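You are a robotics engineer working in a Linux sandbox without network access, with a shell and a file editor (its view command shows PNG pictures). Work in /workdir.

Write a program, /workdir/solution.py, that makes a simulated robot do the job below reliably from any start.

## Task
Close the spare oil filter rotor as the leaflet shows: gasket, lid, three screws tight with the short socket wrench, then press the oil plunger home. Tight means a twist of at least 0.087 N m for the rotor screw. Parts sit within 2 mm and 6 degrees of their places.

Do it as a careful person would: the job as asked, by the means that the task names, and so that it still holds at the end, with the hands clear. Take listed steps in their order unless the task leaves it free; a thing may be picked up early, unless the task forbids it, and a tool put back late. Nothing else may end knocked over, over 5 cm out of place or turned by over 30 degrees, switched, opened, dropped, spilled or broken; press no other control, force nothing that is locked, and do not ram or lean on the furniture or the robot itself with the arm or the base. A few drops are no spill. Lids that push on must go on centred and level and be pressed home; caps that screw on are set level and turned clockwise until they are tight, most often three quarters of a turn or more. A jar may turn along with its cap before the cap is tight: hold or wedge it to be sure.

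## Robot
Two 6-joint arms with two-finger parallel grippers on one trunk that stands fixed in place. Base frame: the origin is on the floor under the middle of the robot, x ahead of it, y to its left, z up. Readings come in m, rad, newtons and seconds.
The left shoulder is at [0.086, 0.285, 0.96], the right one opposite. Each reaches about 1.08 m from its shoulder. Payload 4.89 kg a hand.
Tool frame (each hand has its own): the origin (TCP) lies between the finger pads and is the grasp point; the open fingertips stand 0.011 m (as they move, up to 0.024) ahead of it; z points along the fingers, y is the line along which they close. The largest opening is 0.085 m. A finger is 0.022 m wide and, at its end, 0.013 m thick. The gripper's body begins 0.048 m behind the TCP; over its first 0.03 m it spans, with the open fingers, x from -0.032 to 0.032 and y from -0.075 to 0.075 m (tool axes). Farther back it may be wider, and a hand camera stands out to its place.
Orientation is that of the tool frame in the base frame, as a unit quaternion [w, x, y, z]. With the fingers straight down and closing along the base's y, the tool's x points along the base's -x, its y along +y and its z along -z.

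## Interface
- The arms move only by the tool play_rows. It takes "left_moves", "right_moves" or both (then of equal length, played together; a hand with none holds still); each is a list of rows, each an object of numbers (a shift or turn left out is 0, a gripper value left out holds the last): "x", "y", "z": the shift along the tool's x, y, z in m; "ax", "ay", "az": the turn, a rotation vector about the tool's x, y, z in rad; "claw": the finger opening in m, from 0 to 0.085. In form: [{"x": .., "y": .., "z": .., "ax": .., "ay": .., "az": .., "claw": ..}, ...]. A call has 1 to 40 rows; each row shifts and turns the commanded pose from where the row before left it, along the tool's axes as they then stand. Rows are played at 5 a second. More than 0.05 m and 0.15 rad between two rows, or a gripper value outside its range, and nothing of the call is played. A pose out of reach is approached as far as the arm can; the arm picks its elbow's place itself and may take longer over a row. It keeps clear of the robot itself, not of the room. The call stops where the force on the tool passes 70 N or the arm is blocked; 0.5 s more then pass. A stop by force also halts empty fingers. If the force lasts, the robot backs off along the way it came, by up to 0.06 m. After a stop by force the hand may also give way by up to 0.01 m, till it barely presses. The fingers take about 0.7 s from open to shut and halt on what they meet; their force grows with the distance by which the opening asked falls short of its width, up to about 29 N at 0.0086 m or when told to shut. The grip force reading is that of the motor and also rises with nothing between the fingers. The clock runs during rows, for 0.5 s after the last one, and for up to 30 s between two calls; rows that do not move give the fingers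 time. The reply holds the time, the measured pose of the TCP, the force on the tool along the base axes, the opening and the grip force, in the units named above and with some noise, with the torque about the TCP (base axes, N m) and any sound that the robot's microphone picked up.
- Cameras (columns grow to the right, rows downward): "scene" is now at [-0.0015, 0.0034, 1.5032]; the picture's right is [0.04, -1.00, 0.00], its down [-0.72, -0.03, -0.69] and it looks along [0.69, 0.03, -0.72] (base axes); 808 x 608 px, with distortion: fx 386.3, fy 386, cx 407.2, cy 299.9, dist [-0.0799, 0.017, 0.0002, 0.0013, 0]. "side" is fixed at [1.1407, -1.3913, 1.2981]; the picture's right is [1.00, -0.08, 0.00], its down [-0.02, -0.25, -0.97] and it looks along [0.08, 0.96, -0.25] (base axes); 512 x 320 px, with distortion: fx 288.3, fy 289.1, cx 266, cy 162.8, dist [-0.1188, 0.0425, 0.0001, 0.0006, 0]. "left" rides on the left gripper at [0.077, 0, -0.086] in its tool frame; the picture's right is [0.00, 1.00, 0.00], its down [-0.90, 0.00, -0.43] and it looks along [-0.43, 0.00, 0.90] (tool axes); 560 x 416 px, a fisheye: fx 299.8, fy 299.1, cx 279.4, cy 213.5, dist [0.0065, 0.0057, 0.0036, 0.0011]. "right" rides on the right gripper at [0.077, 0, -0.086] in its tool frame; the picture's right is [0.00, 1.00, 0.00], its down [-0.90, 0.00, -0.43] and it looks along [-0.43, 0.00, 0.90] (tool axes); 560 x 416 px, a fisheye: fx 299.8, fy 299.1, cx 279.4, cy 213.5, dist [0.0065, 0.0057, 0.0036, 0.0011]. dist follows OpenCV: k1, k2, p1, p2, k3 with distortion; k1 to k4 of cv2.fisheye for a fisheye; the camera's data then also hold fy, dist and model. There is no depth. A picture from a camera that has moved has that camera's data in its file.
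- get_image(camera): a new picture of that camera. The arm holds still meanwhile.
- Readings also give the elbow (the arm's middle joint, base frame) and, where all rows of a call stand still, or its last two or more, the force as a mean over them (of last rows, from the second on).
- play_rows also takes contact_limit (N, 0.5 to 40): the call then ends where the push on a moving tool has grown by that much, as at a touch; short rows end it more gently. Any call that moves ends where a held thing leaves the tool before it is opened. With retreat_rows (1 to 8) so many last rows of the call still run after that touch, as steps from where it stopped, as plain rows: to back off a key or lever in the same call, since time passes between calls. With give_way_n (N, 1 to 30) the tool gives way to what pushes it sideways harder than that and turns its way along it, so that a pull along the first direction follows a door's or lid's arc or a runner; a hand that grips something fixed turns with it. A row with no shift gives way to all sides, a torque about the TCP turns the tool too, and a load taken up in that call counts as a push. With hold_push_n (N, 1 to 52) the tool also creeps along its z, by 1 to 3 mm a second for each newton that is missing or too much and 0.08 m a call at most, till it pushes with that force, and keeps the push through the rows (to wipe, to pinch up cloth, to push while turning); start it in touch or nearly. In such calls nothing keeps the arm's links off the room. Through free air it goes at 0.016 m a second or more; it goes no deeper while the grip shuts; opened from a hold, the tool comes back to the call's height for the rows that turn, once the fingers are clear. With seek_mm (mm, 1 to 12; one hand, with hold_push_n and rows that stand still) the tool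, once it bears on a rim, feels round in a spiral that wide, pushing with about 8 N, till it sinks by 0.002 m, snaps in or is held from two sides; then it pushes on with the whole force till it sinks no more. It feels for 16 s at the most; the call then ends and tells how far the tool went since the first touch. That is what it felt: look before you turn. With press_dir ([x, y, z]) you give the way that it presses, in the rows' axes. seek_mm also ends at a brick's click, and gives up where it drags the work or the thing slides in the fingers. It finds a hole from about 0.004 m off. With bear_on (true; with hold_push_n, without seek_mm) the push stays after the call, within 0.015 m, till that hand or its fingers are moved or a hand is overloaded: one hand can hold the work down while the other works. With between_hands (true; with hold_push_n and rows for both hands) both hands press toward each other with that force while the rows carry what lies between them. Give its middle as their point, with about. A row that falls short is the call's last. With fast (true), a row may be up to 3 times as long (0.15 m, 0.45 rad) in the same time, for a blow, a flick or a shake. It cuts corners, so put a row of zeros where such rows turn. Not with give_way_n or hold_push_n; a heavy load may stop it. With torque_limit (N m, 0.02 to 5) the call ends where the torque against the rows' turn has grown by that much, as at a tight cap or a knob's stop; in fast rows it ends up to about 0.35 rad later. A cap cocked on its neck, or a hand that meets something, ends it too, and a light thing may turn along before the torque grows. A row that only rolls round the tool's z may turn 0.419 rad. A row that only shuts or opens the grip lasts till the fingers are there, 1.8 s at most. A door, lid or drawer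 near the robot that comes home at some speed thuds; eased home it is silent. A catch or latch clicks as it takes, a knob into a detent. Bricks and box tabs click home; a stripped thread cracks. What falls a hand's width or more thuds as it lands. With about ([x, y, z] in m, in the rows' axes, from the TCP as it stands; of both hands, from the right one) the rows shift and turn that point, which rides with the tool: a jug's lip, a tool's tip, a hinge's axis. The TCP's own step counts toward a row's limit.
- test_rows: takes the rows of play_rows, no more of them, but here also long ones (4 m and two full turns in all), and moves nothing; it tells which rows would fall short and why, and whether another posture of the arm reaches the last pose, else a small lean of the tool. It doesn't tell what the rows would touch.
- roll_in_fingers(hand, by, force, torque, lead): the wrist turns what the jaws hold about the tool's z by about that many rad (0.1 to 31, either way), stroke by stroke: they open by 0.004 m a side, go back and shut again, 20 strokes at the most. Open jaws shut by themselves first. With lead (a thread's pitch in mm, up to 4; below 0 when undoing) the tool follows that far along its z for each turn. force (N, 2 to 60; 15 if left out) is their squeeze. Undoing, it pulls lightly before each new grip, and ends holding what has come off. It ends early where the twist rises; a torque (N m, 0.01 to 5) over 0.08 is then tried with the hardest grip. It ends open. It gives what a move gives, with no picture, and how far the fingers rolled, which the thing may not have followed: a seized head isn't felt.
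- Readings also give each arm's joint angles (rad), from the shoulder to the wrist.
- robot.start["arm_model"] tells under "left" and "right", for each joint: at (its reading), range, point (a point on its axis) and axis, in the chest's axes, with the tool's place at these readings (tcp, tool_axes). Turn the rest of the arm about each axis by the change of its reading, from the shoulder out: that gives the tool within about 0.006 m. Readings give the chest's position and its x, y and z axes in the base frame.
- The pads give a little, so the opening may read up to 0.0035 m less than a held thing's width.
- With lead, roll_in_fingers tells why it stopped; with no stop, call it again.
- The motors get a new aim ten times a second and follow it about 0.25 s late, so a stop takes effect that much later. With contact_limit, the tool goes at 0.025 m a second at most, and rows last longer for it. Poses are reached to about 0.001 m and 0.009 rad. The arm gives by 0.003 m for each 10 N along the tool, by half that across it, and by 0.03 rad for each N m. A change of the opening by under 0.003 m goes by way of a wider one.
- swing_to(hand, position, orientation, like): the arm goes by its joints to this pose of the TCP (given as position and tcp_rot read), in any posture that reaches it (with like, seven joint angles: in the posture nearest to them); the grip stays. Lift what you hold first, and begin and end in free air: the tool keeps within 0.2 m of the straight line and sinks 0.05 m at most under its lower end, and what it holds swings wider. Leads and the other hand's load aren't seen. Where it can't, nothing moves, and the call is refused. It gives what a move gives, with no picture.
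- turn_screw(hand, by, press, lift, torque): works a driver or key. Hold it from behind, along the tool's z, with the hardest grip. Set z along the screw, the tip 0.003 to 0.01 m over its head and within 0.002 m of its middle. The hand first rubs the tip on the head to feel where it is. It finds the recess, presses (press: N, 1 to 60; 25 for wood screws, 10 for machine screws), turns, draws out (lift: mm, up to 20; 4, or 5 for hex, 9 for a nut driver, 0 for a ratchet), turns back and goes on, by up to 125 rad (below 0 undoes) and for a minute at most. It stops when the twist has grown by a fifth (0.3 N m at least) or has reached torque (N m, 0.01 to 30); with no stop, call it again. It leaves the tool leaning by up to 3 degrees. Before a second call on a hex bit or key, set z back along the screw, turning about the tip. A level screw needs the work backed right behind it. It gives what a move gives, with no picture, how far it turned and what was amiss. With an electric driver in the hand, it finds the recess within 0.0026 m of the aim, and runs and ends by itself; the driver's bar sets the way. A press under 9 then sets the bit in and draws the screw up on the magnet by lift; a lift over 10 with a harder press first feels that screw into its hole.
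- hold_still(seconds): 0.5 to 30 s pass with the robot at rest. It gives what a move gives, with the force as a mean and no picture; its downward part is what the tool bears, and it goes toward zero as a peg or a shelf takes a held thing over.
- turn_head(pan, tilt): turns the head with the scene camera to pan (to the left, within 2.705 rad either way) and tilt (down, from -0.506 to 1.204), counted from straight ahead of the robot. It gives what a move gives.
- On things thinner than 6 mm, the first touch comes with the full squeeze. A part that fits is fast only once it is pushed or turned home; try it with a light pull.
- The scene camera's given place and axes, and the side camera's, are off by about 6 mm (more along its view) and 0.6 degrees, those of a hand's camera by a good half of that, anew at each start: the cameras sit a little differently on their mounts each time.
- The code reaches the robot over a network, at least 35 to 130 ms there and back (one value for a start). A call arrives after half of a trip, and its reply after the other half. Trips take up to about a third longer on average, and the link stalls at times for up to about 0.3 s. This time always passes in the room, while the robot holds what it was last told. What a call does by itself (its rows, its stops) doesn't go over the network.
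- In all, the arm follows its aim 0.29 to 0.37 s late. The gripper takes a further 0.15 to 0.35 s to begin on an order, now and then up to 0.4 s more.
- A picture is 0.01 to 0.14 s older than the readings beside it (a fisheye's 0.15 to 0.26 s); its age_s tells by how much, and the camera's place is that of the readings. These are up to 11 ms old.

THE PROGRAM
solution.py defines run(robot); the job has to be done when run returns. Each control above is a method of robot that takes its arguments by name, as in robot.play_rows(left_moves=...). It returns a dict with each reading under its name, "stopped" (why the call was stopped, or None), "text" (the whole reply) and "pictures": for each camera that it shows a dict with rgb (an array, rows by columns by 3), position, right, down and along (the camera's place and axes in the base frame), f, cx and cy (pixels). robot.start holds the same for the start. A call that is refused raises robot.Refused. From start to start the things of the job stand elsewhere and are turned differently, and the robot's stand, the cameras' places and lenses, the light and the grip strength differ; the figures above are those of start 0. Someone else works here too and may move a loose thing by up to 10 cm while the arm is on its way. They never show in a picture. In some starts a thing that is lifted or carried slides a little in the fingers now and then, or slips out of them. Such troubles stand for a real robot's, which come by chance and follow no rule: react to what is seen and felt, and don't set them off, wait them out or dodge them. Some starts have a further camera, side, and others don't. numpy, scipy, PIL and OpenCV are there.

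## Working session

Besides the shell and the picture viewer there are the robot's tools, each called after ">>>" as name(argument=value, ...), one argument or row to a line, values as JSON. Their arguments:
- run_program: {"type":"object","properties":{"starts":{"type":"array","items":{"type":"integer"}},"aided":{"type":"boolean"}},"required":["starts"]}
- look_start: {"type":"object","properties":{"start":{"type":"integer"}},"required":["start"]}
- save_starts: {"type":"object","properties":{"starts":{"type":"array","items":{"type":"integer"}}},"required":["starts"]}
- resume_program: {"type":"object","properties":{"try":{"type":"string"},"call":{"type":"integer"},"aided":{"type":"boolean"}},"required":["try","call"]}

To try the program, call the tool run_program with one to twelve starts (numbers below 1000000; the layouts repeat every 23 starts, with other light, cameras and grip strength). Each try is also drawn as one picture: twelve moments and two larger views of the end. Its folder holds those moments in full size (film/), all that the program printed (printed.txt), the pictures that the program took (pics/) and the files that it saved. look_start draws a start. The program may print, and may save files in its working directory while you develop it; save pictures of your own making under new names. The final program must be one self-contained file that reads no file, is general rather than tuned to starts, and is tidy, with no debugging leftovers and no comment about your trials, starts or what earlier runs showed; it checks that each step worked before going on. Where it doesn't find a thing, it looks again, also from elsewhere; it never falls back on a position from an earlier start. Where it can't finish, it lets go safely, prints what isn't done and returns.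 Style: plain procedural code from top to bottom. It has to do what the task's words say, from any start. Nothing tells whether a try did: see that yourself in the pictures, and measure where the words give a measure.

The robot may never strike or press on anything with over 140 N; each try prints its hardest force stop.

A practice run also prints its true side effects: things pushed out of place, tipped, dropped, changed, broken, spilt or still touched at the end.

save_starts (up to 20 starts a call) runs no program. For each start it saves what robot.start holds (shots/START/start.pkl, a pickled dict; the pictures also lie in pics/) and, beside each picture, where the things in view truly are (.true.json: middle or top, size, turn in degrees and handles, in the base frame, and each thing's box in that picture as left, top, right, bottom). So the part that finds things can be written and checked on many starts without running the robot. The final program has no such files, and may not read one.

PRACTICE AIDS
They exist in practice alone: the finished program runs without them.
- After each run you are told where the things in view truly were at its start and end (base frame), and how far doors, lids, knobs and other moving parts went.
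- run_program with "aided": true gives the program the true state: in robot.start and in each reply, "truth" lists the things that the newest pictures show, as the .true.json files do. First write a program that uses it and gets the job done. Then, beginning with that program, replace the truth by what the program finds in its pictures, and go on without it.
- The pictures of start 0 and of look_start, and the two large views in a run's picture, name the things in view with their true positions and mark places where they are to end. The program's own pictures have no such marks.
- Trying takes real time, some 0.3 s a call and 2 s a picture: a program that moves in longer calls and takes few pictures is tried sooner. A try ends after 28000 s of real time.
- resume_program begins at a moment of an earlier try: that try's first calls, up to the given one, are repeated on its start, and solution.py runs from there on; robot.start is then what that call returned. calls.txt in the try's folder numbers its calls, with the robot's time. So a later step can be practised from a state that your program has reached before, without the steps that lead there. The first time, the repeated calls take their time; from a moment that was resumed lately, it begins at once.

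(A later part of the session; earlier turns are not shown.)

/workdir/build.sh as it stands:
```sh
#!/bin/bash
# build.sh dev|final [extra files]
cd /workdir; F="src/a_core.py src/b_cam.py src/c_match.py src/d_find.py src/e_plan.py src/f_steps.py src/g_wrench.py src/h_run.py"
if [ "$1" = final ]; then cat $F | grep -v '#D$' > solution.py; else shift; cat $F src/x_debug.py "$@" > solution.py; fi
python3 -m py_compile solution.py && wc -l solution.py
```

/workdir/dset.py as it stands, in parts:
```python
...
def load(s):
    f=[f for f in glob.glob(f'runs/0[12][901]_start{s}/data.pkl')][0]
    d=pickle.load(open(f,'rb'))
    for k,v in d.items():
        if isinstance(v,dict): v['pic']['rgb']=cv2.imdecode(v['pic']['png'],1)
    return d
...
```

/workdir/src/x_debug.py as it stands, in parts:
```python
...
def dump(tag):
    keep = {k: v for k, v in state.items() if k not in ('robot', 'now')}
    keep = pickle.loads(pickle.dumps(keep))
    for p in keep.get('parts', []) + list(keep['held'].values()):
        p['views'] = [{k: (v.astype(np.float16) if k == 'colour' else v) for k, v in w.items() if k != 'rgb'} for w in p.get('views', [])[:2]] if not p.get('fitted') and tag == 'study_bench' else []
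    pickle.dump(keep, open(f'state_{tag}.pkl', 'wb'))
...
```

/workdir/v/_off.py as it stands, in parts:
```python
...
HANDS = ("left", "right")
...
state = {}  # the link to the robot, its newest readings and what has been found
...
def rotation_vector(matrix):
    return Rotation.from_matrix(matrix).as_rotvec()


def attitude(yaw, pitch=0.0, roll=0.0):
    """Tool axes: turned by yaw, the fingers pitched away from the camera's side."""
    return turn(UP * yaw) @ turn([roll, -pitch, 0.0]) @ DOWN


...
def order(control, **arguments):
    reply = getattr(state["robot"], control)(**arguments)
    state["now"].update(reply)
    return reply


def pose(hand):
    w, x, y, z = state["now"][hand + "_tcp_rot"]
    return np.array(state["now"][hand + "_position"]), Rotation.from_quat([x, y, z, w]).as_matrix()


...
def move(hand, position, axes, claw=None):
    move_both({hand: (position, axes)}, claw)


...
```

```bash
cd /workdir; cat > lg.sh <<'EOF'
#!/bin/bash
# lg.sh dir [grep-v pattern]
grep -v "candidate\| settle \|snapshot\|force on the tool changed" runs/$1/log.txt | grep -v "${2:-XXXX}" | sed 's/truth-est/d/; s/stopped stopped in/stop/; s/; the commanded.*//; s/^\([0-9]*\)s\/[0-9]* \[\(c[0-9]*\) \(p[0-9]*\)\]/\1 \2\3/' | cut -c1-130
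EOF
chmod +x lg.sh; tail -1 runs/023_start*/log.txt | grep end; ./lg.sh 023_start2 "plan\|still_there\|before\|in hand .* \(level\|free\)\|done" | head -100
```

```text
55 c39p18 calibrate 41 0.2179
78 c49p21 rotor [0.7347,0.0691,0.792] -0.026 [('g', 0.38), ('l', 0.65), ('w', 0.3), ('p', 0.65), ('s', 0.64), ('s', 0.59), ('s', 0
120 c68p23 check gasket in hand d [-0.02,0.78,0.55] tilt 0 yaw 30.0 119.5 [0.733,0.07,0.821]
138 c85p24 laid gasket [0.5,0.18] 0.57 0.59 0.7
138 c85p24 check gasket laid d [-0.19,0.69,0.25] tilt 0 yaw 30.0 120.5 [0.735,0.07,0.793]
163 c103p26 check lid in hand d [0.27,1.36,-0.83] tilt 0 yaw -88.0 2.3 [0.736,0.069,0.824]
172 c110p26 lid down [0.36,-0.81,1.4]
175 c113p27 laid lid [1.2,-0.91] 0.11 0.53 1.6
175 c113p27 check lid laid d [-0.89,0.79,0.25] tilt 0 yaw -90.0 0.1 [0.735,0.069,0.8]
202 c128p29 check screw held d [-0.75,0.36,-0.85] tilt 0 yaw -75.0 60.1 [0.763,0.068,0.819]
210 c135p29 insert 0 0 [-0.5,0.4,6.0]
215 c139p29 insert 1 0 [-1.0,0.0,5.9]
224 c147p29 insert -1 0 [1.08,0.86,1.2]
230 c152p29 insert 0 1 [-0.25,-1.15,6.3]
234 c155p29 insert 0 -1 [1.02,0.84,1.4]
248 c166p29 insert 2 0 [-0.13,0.79,1.4]
259 c176p29 insert -2 0 [2.55,-0.15,6.7]
268 c184p29 insert 3 0 [-2.08,0.64,5.1]
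275 c190p29 insert -3 0 [2.65,-0.65,6.6]
276 c191p29 SNAG fit_screw the hole was not found
315 c214p31 check screw held d [-0.42,0.21,0.05] tilt 0 yaw 105.0 0.2 [0.765,0.068,0.819]
326 c223p31 insert 0 0 [-0.17,-0.5,5.0]
331 c227p31 insert 1 0 [-0.66,1.08,0.0]
334 c230p32 check screw set d [0.31,0.89,0.15] tilt 0 yaw 105.0 -0.0 [0.763,0.07,0.8]
355 c242p34 check screw held d [1.01,-0.58,0.21] tilt 5 yaw 153.0 -60.1 [0.722,0.093,0.82]
367 c252p34 insert 0 0 [0.46,-0.27,4.51]
374 c258p34 insert 1 0 [-0.09,1.09,-0.1]
377 c261p35 check screw set d [0.3,0.62,0.15] tilt 0 yaw 145.0 -60.0 [0.721,0.094,0.8]
391 c271p38 search screw [0.6726,0.147,0.74] [0.0,0.0,1.0] 0.5433
417 c287p40 check screw held d [-0.89,-0.57,0.25] tilt 0 yaw -27.0 90.3 [0.72,0.043,0.819]
424 c293p40 insert 0 0 [0.65,0.84,0.2]
427 c296p41 check screw set d [0.32,1.12,0.15] tilt 0 yaw -29.0 90.0 [0.721,0.046,0.8]
451 c310p43 wrench view [-0.35,-0.27] [0.5,0.68]
454 c312p44 wrench view [0.97,1.34] [0.51,0.63]
457 c314p45 wrench view [0.49,0.6] [0.52,0.64]
461 c316p46 wrench view [-0.74,-0.75] [0.49,0.69]
461 c316p46 wrench [[1.0,-0.1,0.1],[1.1,-0.0,0.2]] res [0.03,0.07]
461 c316p46 check wrench in hand d [0.3,-0.02,-0.1] tilt 0 yaw 69.0 156.8 [0.699,-0.018,0.923]
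482 c325p46 stroke 0 [0.47,0.84,-1.3] -0.6 [0.04,-0.06,0.05] False
501 c332p46 stroke 1 [0.03,0.71,-1.79] -0.6 [0.04,0.08,0.0] False
520 c340p46 stroke 2 [-0.09,0.44,-2.29] -1.5 [-0.08,0.1,-0.01] False
540 c348p46 stroke 3 [0.47,0.47,-0.0] 0.8 [0.24,0.08,0.03] False
560 c356p46 stroke 4 [-0.36,0.12,-1.09] 5.0 [0.06,0.2,-0.02] False
576 c361p46 stroke 5 [-0.05,0.65,3.2] 4.2 [0.09,0.08,0.02] False
587 c365p46 stop row 17 (right hand): the torque grew by the amount asked
587 c365p46 stroke 6 [0.68,0.72,3.52] 8.8 [0.01,-0.02,0.03] True
590 c368p46 torque -0.01 0.003 -0.368
595 c372p46 torque 0.076 0.003 -0.227
599 c376p46 torque 0.063 0.003 -0.087
604 c380p46 torque 0.134 0.003 0.052
608 c384p46 torque 0.17 0.003 0.192
612 c388p46 torque 0.173 0.003 0.332
617 c392p46 torque 0.193 0.003 0.471
622 c396p46 torque 0.24 0.003 0.611
629 c403p46 tight 6 0.24 3.0
665 c424p46 stroke 0 [-1.83,-0.57,2.9] 3.6 [0.2,0.0,0.02] False
685 c433p46 stroke 1 [0.24,0.48,2.3] 2.7 [0.03,0.15,0.0] False
703 c439p46 stroke 2 [0.19,0.47,5.7] 6.4 [0.06,0.01,0.01] False
721 c446p46 stroke 3 [-0.14,0.74,5.2] 5.8 [0.1,0.01,-0.01] False
739 c452p46 stroke 4 [0.52,0.63,4.7] 5.1 [0.04,0.14,0.01] False
760 c461p46 stroke 5 [0.26,0.4,3.89] 4.7 [0.04,0.1,0.03] False
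774 c467p46 stop row 22 (right hand): the torque grew by the amount asked
774 c467p46 stroke 6 [0.52,0.62,0.02] 3.9 [-0.05,-0.01,0.02] True
777 c470p46 torque 0.033 -0.023 0.302
782 c474p46 torque 0.09 -0.023 0.44
786 c478p46 torque 0.11 -0.023 0.581
790 c482p46 torque 0.153 -0.023 0.717
795 c486p46 torque 0.2 -0.023 0.859
799 c490p46 torque 0.201 -0.023 1.002
804 c494p46 torque 0.244 -0.023 1.14
811 c501p46 tight 6 0.24 -2.0
840 c515p46 stroke 0 [0.14,-0.26,6.42] 7.5 [0.06,0.19,0.02] False
857 c521p46 stroke 1 [-0.13,0.71,11.19] 12.0 [-0.01,0.08,-0.03] False
877 c529p46 stroke 2 [-0.14,-0.12,5.2] 11.3 [0.22,0.13,0.0] False
895 c535p46 stroke 3 [0.29,0.47,10.3] 11.0 [0.02,0.05,0.0] False
913 c542p46 stroke 4 [0.16,0.78,9.7] 10.4 [0.0,0.05,0.02] False
932 c549p46 stroke 5 [0.36,0.67,8.9] 9.7 [-0.02,0.05,0.06] False
954 c559p46 stroke 6 [-0.37,-0.21,5.3] 8.9 [0.08,0.01,0.0] False
971 c570p46 stop row 12 (right hand): the torque grew by the amount asked
971 c570p46 stroke 7 [0.25,1.12,4.51] 8.4 [0.02,-0.06,-0.01] True
975 c573p46 torque 0.01 -0.01 -1.065
979 c577p46 torque 0.103 -0.01 -0.923
984 c581p46 torque 0.107 -0.01 -0.784
988 c585p46 torque 0.13 -0.01 -0.646
992 c589p46 torque 0.167 -0.01 -0.506
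997 c593p46 torque 0.2 -0.01 -0.365
1002 c597p46 torque 0.211 -0.01 -0.227
1006 c601p46 torque 0.227 -0.01 -0.087
1013 c608p46 tight 7 0.23 2.8
1022 c614p46 wrench back 0.0 [0.51,0.29,48.6]
1027 c618p46 wrench back 0.0012 [1.83,0.72,48.51]
1032 c622p46 wrench back 0.0012 [0.84,1.31,48.31]
1038 c626p46 wrench back 0.0012 [-0.64,0.87,48.5]
1044 c631p46 wrench back 0.0012 [-1.22,-0.15,48.61]
1055 c640p46 wrench back 0.0012 [-0.0,-0.86,48.5]
1068 c651p46 wrench back 0.0012 [0.74,-0.99,48.41]
1078 c659p46 wrench back 0.0024 [1.71,-0.01,48.4]
1083 c663p46 wrench back 0.0024 [1.81,1.19,48.4]
1092 c667p46 wrench back 0.0024 [0.92,2.29,12.5]
1100 c673p46 wrench back 0.0024 [-0.46,2.83,40.4]tail: option used in invalid context -- 1
```

```bash
cd /workdir; for i in 0 1 2 3; do tail -n1 runs/023_start$i/log.txt; done; ./lg.sh 023_start2 | grep -A30 "c673p46" | grep -v "wrench back" | head -12; echo; ./lg.sh 023_start1 "plan\|still_there\|before\|in hand .* \(level\|free\)\|done\|^ " | head -48; echo;  ./lg.sh 023_start3 "plan\|still_there\|before\|in hand .* \(level\|free\)\|done\|stroke\|torque\|view\|wrench back" | head -40
```

```text
550s/890 [c361 p49] end
458s/749 [c324 p47] end
1441s/2398 [c914 p120] end
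1598s/2745 [c1021 p124] end
1157 c719p46 SNAG tighten_screws the wrench did not go back into its block
1298 c818p83 SNAG tighten_screws no wrench was found
1434 c911p120 SNAG tighten_screws no wrench was found
1441 c914p120 end

54 c39p18 calibrate 37 0.3514
76 c49p21 rotor [0.7854,0.0706,0.792] 0.0117 [('g', 0.45), ('l', 0.74), ('w', 0.32), ('p', 0.66), ('s', 0.69), ('s', 0.65), ('s', 
110 c60p23 check gasket in hand d [-1.64,0.89,3.05] tilt 5 yaw 155.0 -114.7 [0.783,0.07,0.822]
129 c78p24 laid gasket [-0.11,-0.83] -0.74 0.56 1.2
129 c78p24 check gasket laid d [-0.28,0.24,0.25] tilt 0 yaw 150.0 -120.7 [0.785,0.07,0.793]
152 c96p26 check lid in hand d [-0.34,-0.99,0.49] tilt 0 yaw 150.0 0.1 [0.784,0.072,0.823]
160 c101p26 lid down [-0.82,0.16,0.3]
162 c104p27 laid lid [0.56,0.21] -0.29 0.52 0.7
162 c104p27 check lid laid d [-0.95,-0.8,0.25] tilt 0 yaw 150.0 -0.3 [0.785,0.07,0.8]
184 c118p29 check screw held d [-0.64,0.47,-0.85] tilt 0 yaw -77.0 -15.2 [0.812,0.073,0.816]
194 c126p29 insert 0 0 [0.18,-0.76,1.1]
206 c137p29 insert 1 0 [-1.18,-0.63,1.5]
212 c142p29 insert -1 0 [0.69,0.61,5.6]
226 c154p29 insert 0 1 [-1.08,-0.52,1.59]
238 c165p29 insert 0 -1 [-0.01,-0.93,1.8]
246 c172p29 insert 2 0 [-1.11,-0.28,2.4]
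251 c176p29 insert -2 0 [1.69,-0.78,2.9]
260 c184p29 insert 3 0 [-2.85,0.34,7.3]
267 c190p29 insert -3 0 [2.85,-0.66,7.4]
268 c191p29 SNAG fit_screw the hole was not found
302 c211p31 check screw held d [-0.52,-0.2,0.24] tilt 1 yaw -65.0 14.9 [0.815,0.071,0.823]
309 c217p31 insert 0 0 [-0.84,-0.49,0.3]
312 c220p32 check screw set d [-0.39,-0.6,0.15] tilt 0 yaw -24.0 15.0 [0.813,0.07,0.8]
337 c237p34 check screw held d [0.04,-0.47,-0.56] tilt 1 yaw -157.0 59.9 [0.771,0.044,0.817]
342 c241p34 insert 0 0 [1.82,0.13,0.2]
345 c244p35 check screw set d [-0.39,-0.34,0.15] tilt 0 yaw -162.0 60.0 [0.771,0.046,0.8]
357 c254p38 search screw [0.6764,0.1479,0.7471] [0.91,-0.38,-0.19] 0.6511
380 c269p39 stop row 5 (left hand): the held thing left the tool
380 c269p39 SNAG fit_screw stopped in row 5 (left hand): the held thing left the tool
397 c282p42 search screw [0.7202,0.122,0.7471] [-0.69,0.69,-0.19] 0.6854
408 c287p43 blocked screw [0.21,0.82,5.5]
417 c293p44 blocked screw [-1.79,0.21,3.3]
426 c299p45 blocked screw [0.35,1.56,3.2]
434 c305p46 blocked screw [0.7,-0.93,6.0]
457 c323p47 stop row 1 (left hand): the force on the tool passed its limit at 70 N (the readings are from after the 
457 c323p47 SNAG fit_screw stopped in row 1 (left hand): the force on the tool passed its limit at 70 N (the readings are from aft
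458 c324p47 stop row 3 (left hand): the held thing left the tool
458 c324p47 CRASH Traceback (most recent call last):
<run_path>.Snag: stopped in row 1 (left hand): the force on the tool passed its limit at 70 N (the readings are from after the sto

During handling of the above exception, another exception occurred:

Traceback (most recent call last):
<run_path>.Snag: stopped in row 3 (left hand): the held thing left the tool

458 c324p47 end

55 c39p18 calibrate 41 0.2274
78 c49p21 rotor [0.7347,-0.0291,0.792] -0.0062 [('g', 0.38), ('l', 0.62), ('w', 0.34), ('p', 0.56), ('s', 0.6), ('s', 0.59), ('s',
118 c65p23 check gasket in hand d [-1.08,-1.05,2.55] tilt 3 yaw 31.0 121.9 [0.735,-0.028,0.821]
135 c80p24 laid gasket [-0.78,-0.06] -1.6 0.62 1.5
135 c80p24 check gasket laid d [1.04,-0.87,0.25] tilt 0 yaw 29.0 118.4 [0.735,-0.03,0.793]
155 c94p25 stop row 5 (left hand): the held thing left the tool
155 c94p25 SNAG fit_lid stopped in row 5 (left hand): the held thing left the tool
172 c107p28 search lid [0.7996,0.1282,0.74] [0.0,0.0,1.0] 0.7524
198 c124p30 check lid in hand d [0.38,-0.66,-0.64] tilt 0 yaw -90.0 0.1 [0.734,-0.028,0.821]
202 c126p30 lid down [-0.23,1.74,3.3]
204 c129p31 laid lid [-0.18,-0.1] 0.11 0.61 0.3
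204 c129p31 check lid laid d [0.44,-0.84,0.25] tilt 0 yaw -90.0 0.1 [0.735,-0.03,0.8]
236 c147p33 check screw held d [1.48,0.1,-1.55] tilt 1 yaw 15.0 44.9 [0.762,-0.03,0.818]
245 c155p33 insert 0 0 [0.53,0.47,6.8]
255 c163p33 insert 1 0 [-0.52,-0.95,1.8]
260 c167p33 insert -1 0 [1.23,0.37,6.2]
271 c176p33 insert 0 1 [0.03,-1.03,2.1]
277 c181p33 insert 0 -1 [-0.42,1.55,3.6]
288 c190p33 insert 2 0 [-2.27,-0.53,5.9]
293 c194p33 insert -2 0 [2.3,0.68,7.1]
308 c206p33 insert 3 0 [-0.85,-1.24,2.7]
319 c216p33 insert -3 0 [3.15,1.04,7.6]
320 c217p33 SNAG fit_screw the hole was not found
362 c239p35 check screw held d [-0.71,-0.79,0.25] tilt 0 yaw 16.0 -75.1 [0.763,-0.029,0.823]
369 c245p35 insert 0 0 [0.93,-1.27,5.0]
377 c251p35 insert 1 0 [-1.07,-0.27,5.1]
382 c255p35 insert -1 0 [0.88,-0.82,-0.1]
385 c258p36 check screw set d [0.26,-0.93,0.15] tilt 0 yaw 16.0 -75.0 [0.763,-0.03,0.8]
419 c277p38 check screw held d [-0.29,1.57,0.47] tilt 1 yaw 36.0 165.1 [0.723,-0.004,0.821]
425 c282p38 insert 0 0 [-0.57,0.26,4.66]
438 c293p38 insert 1 0 [1.15,-0.73,4.87]
448 c301p38 insert -1 0 [-0.15,0.97,4.87]
455 c307p38 insert 0 1 [0.82,-0.36,4.83]
463 c314p38 insert 0 -1 [-1.88,0.54,4.63]
472 c321p38 insert 2 0 [0.87,-2.2,-0.18]
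475 c324p39 check screw set d [0.26,-1.19,0.15] tilt 0 yaw 42.0 165.0 [0.721,-0.006,0.8]
489 c334p42 search screw [0.7483,-0.1452,0.74] [0.0,0.0,1.0] 0.4766
512 c347p44 check screw held d [-0.05,-0.36,-0.55] tilt 1 yaw 30.0 60.3 [0.718,-0.054,0.817]
526 c358p44 insert 0 0 [-0.42,-1.67,0.3]
528 c361p45 check screw set d [0.26,-0.69,0.15] tilt 0 yaw 47.0 60.0 [0.721,-0.054,0.8]
```

```bash
cd /workdir; cat > src/x_q.py <<'EOF'
def run(robot):
    state.update(robot=robot, now=dict(robot.start), arms=robot.start["arm_model"], held={}, mount={hand: np.zeros(6) for hand in HANDS})
    h='left'; move(h,np.array([0.76,0.07,0.88]),attitude(0.3),claw=0.0); order('hold_still',seconds=1)
    p0,R0=pose(h); cmd=np.zeros(3); L=[]
    def go(tag,rows,**k):
        nonlocal cmd
        order('play_rows',left_moves=rows,**k)
        for r in rows: cmd=cmd+[r.get(a,0) for a in 'xyz']
        p,R=pose(h); L.append((tag,cmd*1e3,R0.T@(p-p0)*1e3,rotation_vector(R0.T@R)*1e3,state['now']['left_joint angles']))
    for i in range(14): go('x',[{'x':0.0002}])
    for i in range(3): go('wait',[{},{}])
    for i in range(14): go('-x',[{'x':-0.0002}])
    for i in range(10): go('y',[{'y':0.0003}])
    go('y',[{'y':-0.003}])
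    for a in 'xyz':
        for s in (1,-1):
            go('back'+a,[{a:0.004*s},{a:-0.004*s},{}])
    for i in range(10): go('z',[{'z':0.001}])
    for i in range(6): go('z5',[{'z':-0.005},{}])
    for i in range(8): go('xz',[{'z':-0.004,'x':0.0002},{'z':0.004},{}])
    pickle.dump(L,open('q.pkl','wb'))
EOF
./build.sh dev src/x_q.py
```

```text
1407 solution.py
```

>>> run_program(
  starts=[0],
  aided=true,
)

```text
start 0: the program ran to its end; ended at 81 s after 74 calls; force stops 0; side effects: none; picture: runs/024_start0/film.png
truly, at the start (base frame, m): rotor gasket middle [0.675, 0.23, 0.753], turned -65.0 degrees; rotor lid middle [0.83, 0.254, 0.752], turned -74.0 degrees; rotor screw middle [0.613, 0.144, 0.748], turned -158.0 degrees; rotor screw middle [0.764, -0.12, 0.748], turned 34.0 degrees; rotor screw middle [0.627, 0.026, 0.748], turned 7.0 degrees; oil plunger middle [0.747, -0.076, 0.751], turned -95.0 degrees; short socket wrench middle [0.8, -0.13, 0.807], turned 0.0 degrees
truly, at the end (base frame, m): rotor gasket middle [0.675, 0.23, 0.753], turned -65.0 degrees; rotor lid middle [0.83, 0.254, 0.752], turned -74.0 degrees; rotor screw middle [0.613, 0.144, 0.748], turned -158.0 degrees; rotor screw middle [0.764, -0.12, 0.748], turned 34.0 degrees; rotor screw middle [0.627, 0.026, 0.748], turned 7.0 degrees; oil plunger middle [0.747, -0.076, 0.751], turned -95.0 degrees; short socket wrench middle [0.8, -0.13, 0.807], turned 0.0 degrees; oil filter leaflet middle [0.957, -0.039, 0.873], turned -94.0 degrees; clogged air filter middle [0.79, -0.355, 0.775], turned -90.0 degrees
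```

```bash
cd /workdir; python3 - <<'EOF'
import pickle,numpy as np,glob
L=pickle.load(open(sorted(glob.glob('runs/*/q.pkl'))[-1],'rb'))
f=lambda v,n=1:' '.join(f'{x:5.{n}f}' for x in v)
j0=np.array(L[0][4])
for t,c,p,r,j in L: print(t,f(c),'|',f(p-c),'|',f(r,0),'|',' '.join(f'{x:.0f}' for x in (np.array(j)-j0)*1e3))
EOF
```

```text
x   0.2   0.0   0.0 |  -0.2   0.0   0.0 |     0     0     0 | 0 0 0 0 0 0 0
x   0.4   0.0   0.0 |  -0.5   0.1   0.9 |     0     0     0 | 0 2 0 2 2 0 0
x   0.6   0.0   0.0 |   0.1   0.3   0.9 |     0     0     0 | 2 0 0 6 3 0 0
x   0.8   0.0   0.0 |  -0.1   0.3   0.9 |     0     0     0 | 2 0 0 6 3 0 0
x   1.0   0.0   0.0 |   0.8   0.5   1.1 |     0     0     0 | 2 -2 0 9 5 0 0
x   1.2   0.0   0.0 |   0.6   0.5   1.1 |     0     0     0 | 2 -2 0 9 5 0 0
x   1.4   0.0   0.0 |   0.4   0.5   1.1 |     0     0     0 | 2 -2 0 9 5 0 0
x   1.6   0.0   0.0 |   0.2   0.5   1.1 |     0     0     0 | 2 -2 0 9 5 0 0
x   1.8   0.0   0.0 |   0.9   0.6   0.9 |     0     0     0 | 2 -5 0 14 7 0 0
x   2.0   0.0   0.0 |   0.7   0.6   1.0 |     0     0     0 | 2 -5 0 14 7 0 0
x   2.2   0.0   0.0 |   0.5   0.6   0.9 |     0     0     0 | 2 -5 0 14 7 0 0
x   2.4   0.0   0.0 |   0.3   0.6   1.0 |     0     0     0 | 2 -5 0 14 7 0 0
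x   2.6   0.0   0.0 |   0.1   0.6   1.0 |     0     0     0 | 2 -5 0 14 7 0 0
x   2.8   0.0   0.0 |  -0.1   0.6   0.9 |     0     0     0 | 2 -5 0 14 7 0 0
wait   2.8   0.0   0.0 |  -0.1   0.6   0.9 |     0     0     0 | 2 -5 0 14 7 0 0
wait   2.8   0.0   0.0 |  -0.1   0.6   0.9 |     0     0     0 | 2 -5 0 14 7 0 0
wait   2.8   0.0   0.0 |  -0.1   0.6   1.0 |     0     0     0 | 2 -5 0 14 7 0 0
-x   2.6   0.0   0.0 |   1.1   1.0  -0.0 |     0     0     0 | 2 -9 0 16 7 0 2
-x   2.4   0.0   0.0 |   0.9   1.1   0.4 |     0     0     0 | 2 -7 0 16 7 0 0
-x   2.2   0.0   0.0 |   0.2   0.8   0.6 |     0     0     0 | 2 -5 0 13 5 0 0
-x   2.0   0.0   0.0 |   0.5   0.9   0.5 |     0     0     0 | 2 -5 0 13 5 0 0
-x   1.8   0.0   0.0 |   0.5   0.9   1.5 |     0     0     0 | 2 -3 0 13 7 0 0
-x   1.6   0.0   0.0 |   0.8   1.1   1.4 |     0     0     0 | 2 -3 0 13 7 0 0
-x   1.4   0.0   0.0 |   1.0   1.0   1.4 |     0     0     0 | 2 -3 0 13 7 0 0
-x   1.2   0.0   0.0 |   0.4   0.4   0.5 |     0     0     0 | 2 -2 0 7 3 0 0
-x   1.0   0.0   0.0 |   0.6   0.4   0.5 |     0     0     0 | 2 -2 0 7 3 0 0
-x   0.8   0.0   0.0 |   0.8   0.4   0.5 |     0     0     0 | 2 -2 0 7 3 0 0
-x   0.6   0.0   0.0 |   0.7   1.3   0.4 |     0     0     0 | 0 -3 0 11 5 0 -1
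-x   0.4   0.0   0.0 |   0.9   1.3   0.4 |     0     0     0 | 0 -3 0 11 5 0 -1
-x   0.2   0.0   0.0 |   0.8   0.3   0.4 |     0     0     0 | 2 -2 0 6 2 0 0
-x   0.0   0.0   0.0 |   0.8   0.5   0.2 |     0     0     0 | 0 -2 0 6 3 0 0
y   0.0   0.3   0.0 |   0.9   0.2   0.3 |     0     0     0 | 0 -2 0 6 3 0 0
y   0.0   0.6   0.0 |   0.5   0.9   0.4 |     0     0     0 | 0 -2 0 7 3 0 -1
y   0.0   0.9   0.0 |   0.5   0.6   0.5 |     0     0     0 | 0 -2 0 7 3 0 -1
y   0.0   1.2   0.0 |   0.3   1.1   0.3 |     0     0     0 | -1 -3 0 9 5 0 -3
y   0.0   1.5   0.0 |   0.5   0.6   0.5 |     0     0     0 | -1 -3 0 9 5 0 -3
y   0.0   1.8   0.0 |   0.8   1.6   0.6 |     0     0     0 | -1 -5 0 14 7 0 -3
y   0.0   2.1   0.0 |   1.1   0.9   0.6 |     0     0     0 | -1 -5 0 14 7 0 -3
y   0.0   2.4   0.0 |   1.1   0.6   0.6 |     0     0     0 | -1 -5 0 14 7 0 -3
y   0.0   2.7   0.0 |   1.1   0.3   0.6 |     0     0     0 | -1 -5 0 14 7 0 -3
y   0.0   3.0   0.0 |   0.9   1.0   0.6 |     0     0     0 | -3 -7 0 16 9 0 -3
y   0.0  -0.0   0.0 |   0.6   0.6   0.7 |     0     0     0 | 0 -2 0 6 3 0 -1
backx   0.0  -0.0   0.0 |   0.3  -0.1   0.8 |     0     0     0 | 2 0 0 2 2 0 0
backx   0.0  -0.0   0.0 |   0.0   0.5   0.7 |     0     0     0 | 0 0 0 4 3 0 -1
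backy   0.0   0.0   0.0 |   1.1   0.1   0.7 |     0     0     0 | 2 -2 0 6 3 0 0
backy   0.0   0.0   0.0 |   0.2   0.6   0.7 |     0     0     0 | 0 0 0 4 3 0 -1
backz   0.0   0.0   0.0 |   0.9   0.7   0.4 |     0     0     0 | 0 -2 0 7 3 0 0
backz   0.0   0.0   0.0 |   0.0   0.3   1.2 |     0     0     0 | 0 2 0 4 3 0 -1
z   0.0   0.0   1.0 |   0.0   0.3   0.2 |     0     0     0 | 0 0 0 4 3 0 -1
z   0.0   0.0   2.0 |  -0.1   0.2   0.2 |     0     0     0 | 0 2 0 6 5 0 -1
z   0.0   0.0   3.0 |   0.0   0.2   0.1 |     0     0     0 | 0 4 0 6 7 0 -1
z   0.0   0.0   4.0 |   0.1   0.5   0.1 |     0     0     0 | 0 4 0 7 9 0 -1
z   0.0   0.0   5.0 |   0.9   0.7   0.9 |     0     0     0 | 0 4 0 13 14 0 0
z   0.0   0.0   6.0 |   0.9   0.7  -0.0 |     0     0     0 | 0 4 0 13 14 0 0
z   0.0   0.0   7.0 |   0.8   0.6   0.1 |     0     0     0 | 0 5 0 13 16 0 0
z   0.0   0.0   8.0 |   1.0   0.4   0.5 |     0     0     0 | 0 7 0 14 19 0 0
z   0.0   0.0   9.0 |   0.9   0.7   0.7 |     0     0     0 | 0 7 0 16 21 0 0
z   0.0   0.0  10.0 |   0.5   1.7   0.7 |    -0     2    -0 | 0 7 0 20 24 0 -1
z5   0.0   0.0   5.0 |   0.5   1.7  -0.4 |     0     0     0 | 0 2 0 13 12 0 -1
z5   0.0   0.0   0.0 |   0.5   1.6   0.4 |     0     0     0 | 0 -3 0 9 3 0 -1
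z5   0.0   0.0  -5.0 |   0.7   1.4   0.4 |     0     0     0 | 0 -7 0 4 -7 0 -1
z5   0.0   0.0 -10.0 |   0.9   1.4   0.5 |     0     0     0 | 0 -12 0 -1 -16 0 -1
z5   0.0   0.0 -15.0 |   0.8   1.5   0.4 |     0     0     0 | 0 -16 0 -8 -26 0 -1
z5   0.0   0.0 -20.0 |   0.8   1.6   0.4 |     0     0     0 | 0 -21 0 -13 -37 0 -1
xz   0.2   0.0 -20.0 |   0.7   1.1   0.4 |     0     0     0 | 0 -19 0 -15 -37 0 -1
xz   0.4   0.0 -20.0 |   0.5   1.1   0.2 |     0     0     0 | 0 -19 0 -15 -37 0 -1
xz   0.6   0.0 -20.0 |   0.2   0.8  -0.0 |     0     0     0 | 0 -19 0 -15 -37 0 -1
xz   0.8   0.0 -20.0 |   0.0   0.8   0.3 |     0     0     0 | 0 -19 0 -15 -37 0 -1
xz   1.0   0.0 -20.0 |   0.9   1.0  -0.5 |     0     0     0 | 2 -23 0 -12 -37 0 0
xz   1.2   0.0 -20.0 |  -0.0   0.6   0.1 |     0     0     0 | 2 -19 0 -15 -37 0 0
xz   1.4   0.0 -20.0 |  -0.2   0.6   0.5 |     0     0     0 | 2 -19 0 -15 -37 0 0
xz   1.6   0.0 -20.0 |  -0.5   0.4   0.6 |     0     0     0 | 2 -19 0 -15 -37 0 0
```

```bash
cd /workdir && ls && wc -l src/*.py && cat src/a_core.py src/b_cam.py
```

```text
__pycache__
build.sh
cal0.npy
cam.py
dset.py
kin.py
lg.sh
lib0.py
off.py
pics
runs
sh.py
shots
solution.py
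src
start0
t1.py
t10.py
t11.py
t12.py
t13.py
t14.py
t15.py
t15p.py
t16.py
t17.py
t18.py
t19.py
t2.py
t20.py
t3.py
t4.py
t5.py
t6.py
t7.py
t8.py
t9.py
t_cal.py
t_list.py
t_mos.py
t_prof.py
t_q.py
t_show.py
t_tri.py
v
  224 src/a_core.py
   79 src/b_cam.py
  169 src/c_match.py
  312 src/d_find.py
  124 src/e_plan.py
  262 src/f_steps.py
  129 src/g_wrench.py
   36 src/h_run.py
   42 src/x_collect.py
   22 src/x_common.py
   51 src/x_debug.py
   23 src/x_hand.py
   21 src/x_q.py
 1494 total
"""Closes the spare oil filter rotor: gasket, lid, three screws, plunger.

All lengths are in m and all places in the base frame unless a name says otherwise.
"""
import cv2
import numpy as np
from scipy import fft, ndimage, signal
from scipy.optimize import least_squares
from scipy.spatial.transform import Rotation

HANDS = ("left", "right")
SIDE = {"left": 1.0, "right": -1.0}
OTHER = {"left": "right", "right": "left"}
UP = np.array([0.0, 0.0, 1.0])
DOWN = np.diag([-1.0, 1.0, -1.0])  # the tool's axes with the fingers straight down

state = {}  # the link to the robot, its newest readings and what has been found


class Snag(Exception):
    """A step did not work."""


# ---------------------------------------------------------------- geometry

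def turn(vector):
    return Rotation.from_rotvec(vector).as_matrix()


def unit(vector):
    return vector / np.linalg.norm(vector, axis=-1, keepdims=True)


def heading(angle):
    return np.stack([np.cos(angle), np.sin(angle), np.zeros_like(angle)], -1)


def bearing(vector):
    return np.arctan2(vector[..., 1], vector[..., 0])


def wrap(angle, period=2 * np.pi):
    return (angle + period / 2) % period - period / 2


def gap(a, b):
    """Distance as seen from above."""
    return np.linalg.norm((np.asarray(a) - b)[..., :2], axis=-1)


def at_height(point, z):
    return np.array([point[0], point[1], z])


def swing(a, b):
    """Rotation vector of the shortest turn from direction a to direction b."""
    axis = np.cross(a, b)
    sine = np.linalg.norm(axis)
    return axis * np.arctan2(sine, a @ b) / max(sine, 1e-12)


def rotation_vector(matrix):
    return Rotation.from_matrix(matrix).as_rotvec()


def attitude(yaw, pitch=0.0, roll=0.0):
    """Tool axes: turned by yaw, the fingers pitched away from the camera's side."""
    return turn(UP * yaw) @ turn([roll, -pitch, 0.0]) @ DOWN


# ---------------------------------------------------------------- arms

def order(control, **arguments):
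    reply = getattr(state["robot"], control)(**arguments)
    state["now"].update(reply)
    return reply


def pose(hand):
    w, x, y, z = state["now"][hand + "_tcp_rot"]
    return np.array(state["now"][hand + "_position"]), Rotation.from_quat([x, y, z, w]).as_matrix()


def opening(hand):
    return state["now"][hand + "_gripper_width"]


def arm_heading(hand, position):
    """The direction in which the arm points when its tool is at this place."""
    outward = position - state["arms"][hand]["point"][0]
    return bearing(outward) + SIDE[hand] * np.arcsin(0.134 / np.hypot(*outward[:2]))


def reachable(hand, position, axes):
    """Whether the arm takes this pose with some bend left in its elbow and wrist."""
    model = state["arms"][hand]
    home, limits = np.array(model["at"]), np.array(model["range"])
    pivots, spindles = np.array(model["point"]), np.array(model["axis"])
    goal = position - state["now"]["chest position"]
    angles = home.copy()
    angles[6] = SIDE[hand] * (split(hand, position, axes)[0] - arm_heading(hand, position))
    for _ in range(25):
        steps = turn(spindles * (angles - home)[:, None])
        frame, shift, lines = np.eye(3), np.zeros(3), []
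        for step, pivot, spindle in zip(steps, pivots, spindles):
            lines.append((frame @ spindle, frame @ pivot + shift))
            shift, frame = shift + frame @ (pivot - step @ pivot), frame @ step
        tcp = frame @ model["tcp"] + shift
        miss = np.r_[goal - tcp, rotation_vector(axes @ model["tool_axes"] @ frame.T)]
        if np.abs(miss).max() < 3e-4:
            inside = np.allclose(angles, np.clip(angles, *limits.T))
            return inside and angles[3] > 0.22 and abs(angles[6]) < 2.75
        direction, through = np.array(lines).transpose(1, 0, 2)
        jacobian = np.c_[np.cross(direction, tcp - through), direction].T
        change = np.linalg.lstsq(jacobian, miss, rcond=1e-4)[0]
        angles += change * min(1.0, 0.5 / np.abs(change).max())
    return False


def drawn_in(hand, position, axes):
    """The pose, shifted toward the arm's base if it is just out of reach."""
    inward = unit(at_height(state["arms"][hand]["point"][0] - position, 0.0))
    for distance in np.arange(0.0, 0.15, 0.005):
        if reachable(hand, position + distance * inward, axes):
            return position + distance * inward, axes
    return position, axes


def split(hand, position, axes):
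    """Tool axes as a yaw, within half a turn of the arm's own heading, and a lean."""
    lean, pan = swing(-UP, axes[:, 2]), arm_heading(hand, position)
    return pan + wrap(bearing(-turn(-lean) @ axes[:, 0]) - pan), lean


def poses_between(hand, start, goal, count):
    (yaw0, lean0), (yaw1, lean1) = split(hand, *start), split(hand, *goal)
    return [(start[0] + s * (goal[0] - start[0]),
             turn(lean0 + s * (lean1 - lean0)) @ attitude(yaw0 + s * (yaw1 - yaw0)))
            for s in np.linspace(0, 1, count + 1)]


def row_count(hand, start, goal):
    (yaw0, lean0), (yaw1, lean1) = split(hand, *start), split(hand, *goal)
    angle = abs(yaw1 - yaw0) + np.linalg.norm(lean1 - lean0)
    return int(max(np.linalg.norm(goal[0] - start[0]) / 0.045, angle / 0.14)) + 1


def rows_through(poses):
    rows = []
    for (p0, r0), (p1, r1) in zip(poses, poses[1:]):
        values = np.r_[r0.T @ (p1 - p0), rotation_vector(r0.T @ r1)]
        rows.append(dict(zip(("x", "y", "z", "ax", "ay", "az"), map(float, values))))
    return rows


def play(hand, rows, **limits):
    """Plays rows; returns whether a limit that was asked for ended them."""
    stopped = order("play_rows", **{hand + "_moves": rows}, **limits)["stopped"]
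    if stopped and (not limits or "left the tool" in stopped):
        raise Snag(stopped)
    return bool(stopped)


def move_both(goals, claw=None):
    count = max(row_count(hand, pose(hand), goal) for hand, goal in goals.items())
    moves = {}
    for hand, goal in goals.items():
        moves[hand + "_moves"] = rows_through(poses_between(hand, pose(hand), goal, count)) + [{}]
        if claw is not None and hand not in state["held"]:
            moves[hand + "_moves"][0]["claw"] = claw
    for first in range(0, count + 1, 40):
        reply = order("play_rows", **{key: rows[first:first + 40] for key, rows in moves.items()})
        if reply["stopped"]:
            raise Snag(reply["stopped"])


def move(hand, position, axes, claw=None):
    move_both({hand: (position, axes)}, claw)


def settle(hand, position, axes, lever=np.zeros(3)):
    """Moves to a pose and corrects it till the tool's point at the lever is in its place."""
    move(hand, position, axes)
    for attempt in range(10):
        here, frame = pose(hand)
        miss = position + axes @ lever - here - frame @ lever
        twist = rotation_vector(axes @ frame.T)
        twist *= np.abs(twist) > 0.007
        if np.abs(miss).max() < 0.0003 + 0.00004 * attempt and not twist.any():
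            break
        shift = miss - np.cross(twist, frame @ lever)
        play(hand, rows_through([(here, frame), (here + 0.7 * shift, turn(0.7 * twist) @ frame)]) + [{}])
    note("settle", attempt, miss * 1e3, rotation_vector(axes @ frame.T) * 1e3, quiet=True)  #D


def feel(hand, way, step, force):
    """Moves by this vector in short steps; returns whether a touch ended the move."""
    here, frame = pose(hand)
    count = int(np.clip(np.linalg.norm(way) / step, 1, 38))
    path = [(here + share * way, frame) for share in np.linspace(0, 1, count + 1)]
    return play(hand, rows_through(path) + [{}], contact_limit=force)


def withdraw(hand, height=None):
    """Backs the hand out along its fingers, up to the height at which it clears everything."""
    move(hand, *raised(hand, *pose(hand), height))


def raised(hand, position, axes, height=None):
    height = height or (0.96 if state["held"].get(hand, {}).get("kind") == "wrench" else 0.935)
    return drawn_in(hand, position + axes[:, 2] * max(height - position[2], 0.0) / axes[2, 2], axes)


def parked(hand):
    return np.array([0.62, 0.42 * SIDE[hand], 1.0]), DOWN


def travel(hand, position, axes, claw=None):
    """Goes up, across and down along the fingers, with the other hand out of the way."""
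    for each in HANDS:
        if pose(each)[0][2] < raised(each, *pose(each))[0][2] - 0.005:
            withdraw(each)
    move_both({hand: raised(hand, position, axes), OTHER[hand]: parked(OTHER[hand])}, claw)
    move(hand, position, axes)


# ---------------------------------------------------------------- cameras

TABLE = 0.74


def fingertips(width):
    """How far the fingertips stand ahead of the TCP at this opening."""
    return np.interp(width, [0.019, 0.04, 0.06, 0.074, 0.085], [0.024, 0.0224, 0.0192, 0.0154, 0.011])


def hand_boxes(width):
    """One side of the hand as boxes (low corner, high corner) in tool axes, from the fingertip back."""
    tip, half = fingertips(width), width / 2
    return np.array([((-0.011, half, tip - 0.038), (0.011, half + 0.013, tip)),
                     ((-0.014, half, tip - 0.05), (0.014, half + 0.022, tip - 0.032)),
                     ((-0.014, half, tip - 0.065), (0.014, half + 0.036, tip - 0.043)),
                     ((-0.02, 0.0, -0.09), (0.02, 0.072, tip - 0.068)),
                     ((-0.038, 0.0, -0.16), (0.038, 0.038, -0.048)),
                     ((0.0, 0.0, -0.13), (0.105, 0.03, -0.07))])


def lattice(*ranges):
    return np.stack(np.meshgrid(*ranges, indexing="ij"), -1)


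def camera(view):
    """Place and axes of a view's camera, with the measured error of its mount taken out."""
    mount = state["mount"][view["hand"]]
    return view["position"] + view["frame"] @ mount[:3], view["frame"] @ turn(mount[3:])


def project(view, points):
    eye, frame = camera(view)
    ray = (points - eye) @ frame
    off_axis = np.maximum(np.hypot(ray[..., 0], ray[..., 1]), 1e-9)
    angle = np.arctan2(off_axis, ray[..., 2])
    bent = angle * np.polyval(np.r_[view["dist"][::-1], 1.0], angle ** 2)
    return ray[..., :2] * (bent / off_axis)[..., None] * [view["f"], view["fy"]] + [view["cx"], view["cy"]]


def pixels(view, places):
    """Colours at these pixel places; NaN where the picture shows nothing of use."""
    table = places.reshape(-1, places.shape[-2], 2).astype(np.float32)
    colours = cv2.remap(view["colour"], table, None, cv2.INTER_LINEAR, borderValue=(np.nan,) * 3)
    return colours.reshape(*places.shape[:-1], 3)


def colours(view, points):
    return pixels(view, project(view, points))


def blank_out(view, points):
    """Hides the part of a view that the solid round these points covers."""
    outline = cv2.convexHull(np.clip(project(view, points), -999, 999).astype(np.int32).reshape(-1, 2))
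    cv2.fillConvexPoly(view["colour"], outline, (np.nan,) * 3)


def look(hand):
    """A picture from this hand: its own fingers are blanked and the bench's colour is 1, 1, 1."""
    view = dict(order("get_image", camera=hand)["pictures"][hand], hand=hand)
    left, _, right = np.linalg.svd(np.stack([view["right"], view["down"], view["along"]], 1))
    view.update(frame=left @ right, colour=view["rgb"].astype(np.float32) + 4.0)
    position, axes = pose(hand)
    margin = 0.001 if state["mount"][hand].any() else 0.004
    for box in hand_boxes(opening(hand))[:4]:
        corners = lattice(*(box + [[-margin], [margin]]).T).reshape(-1, 3)
        for side in (1, -1):
            blank_out(view, position + (corners * [1, side, 1]) @ axes.T)
    bench = lattice(np.arange(0.63, 0.86, 0.005), np.arange(-0.45, 0.42, 0.005), [TABLE])[:, :, 0]
    view["colour"] /= np.nanmedian(colours(view, bench), (0, 1))
    return view


def tints(colour):
    """Lightness, redness and blueness as logarithms; all three are 0 for the bench."""
    red, green, blue = np.moveaxis(np.log(colour), -1, 0)
    return green, red - green, blue - green
```

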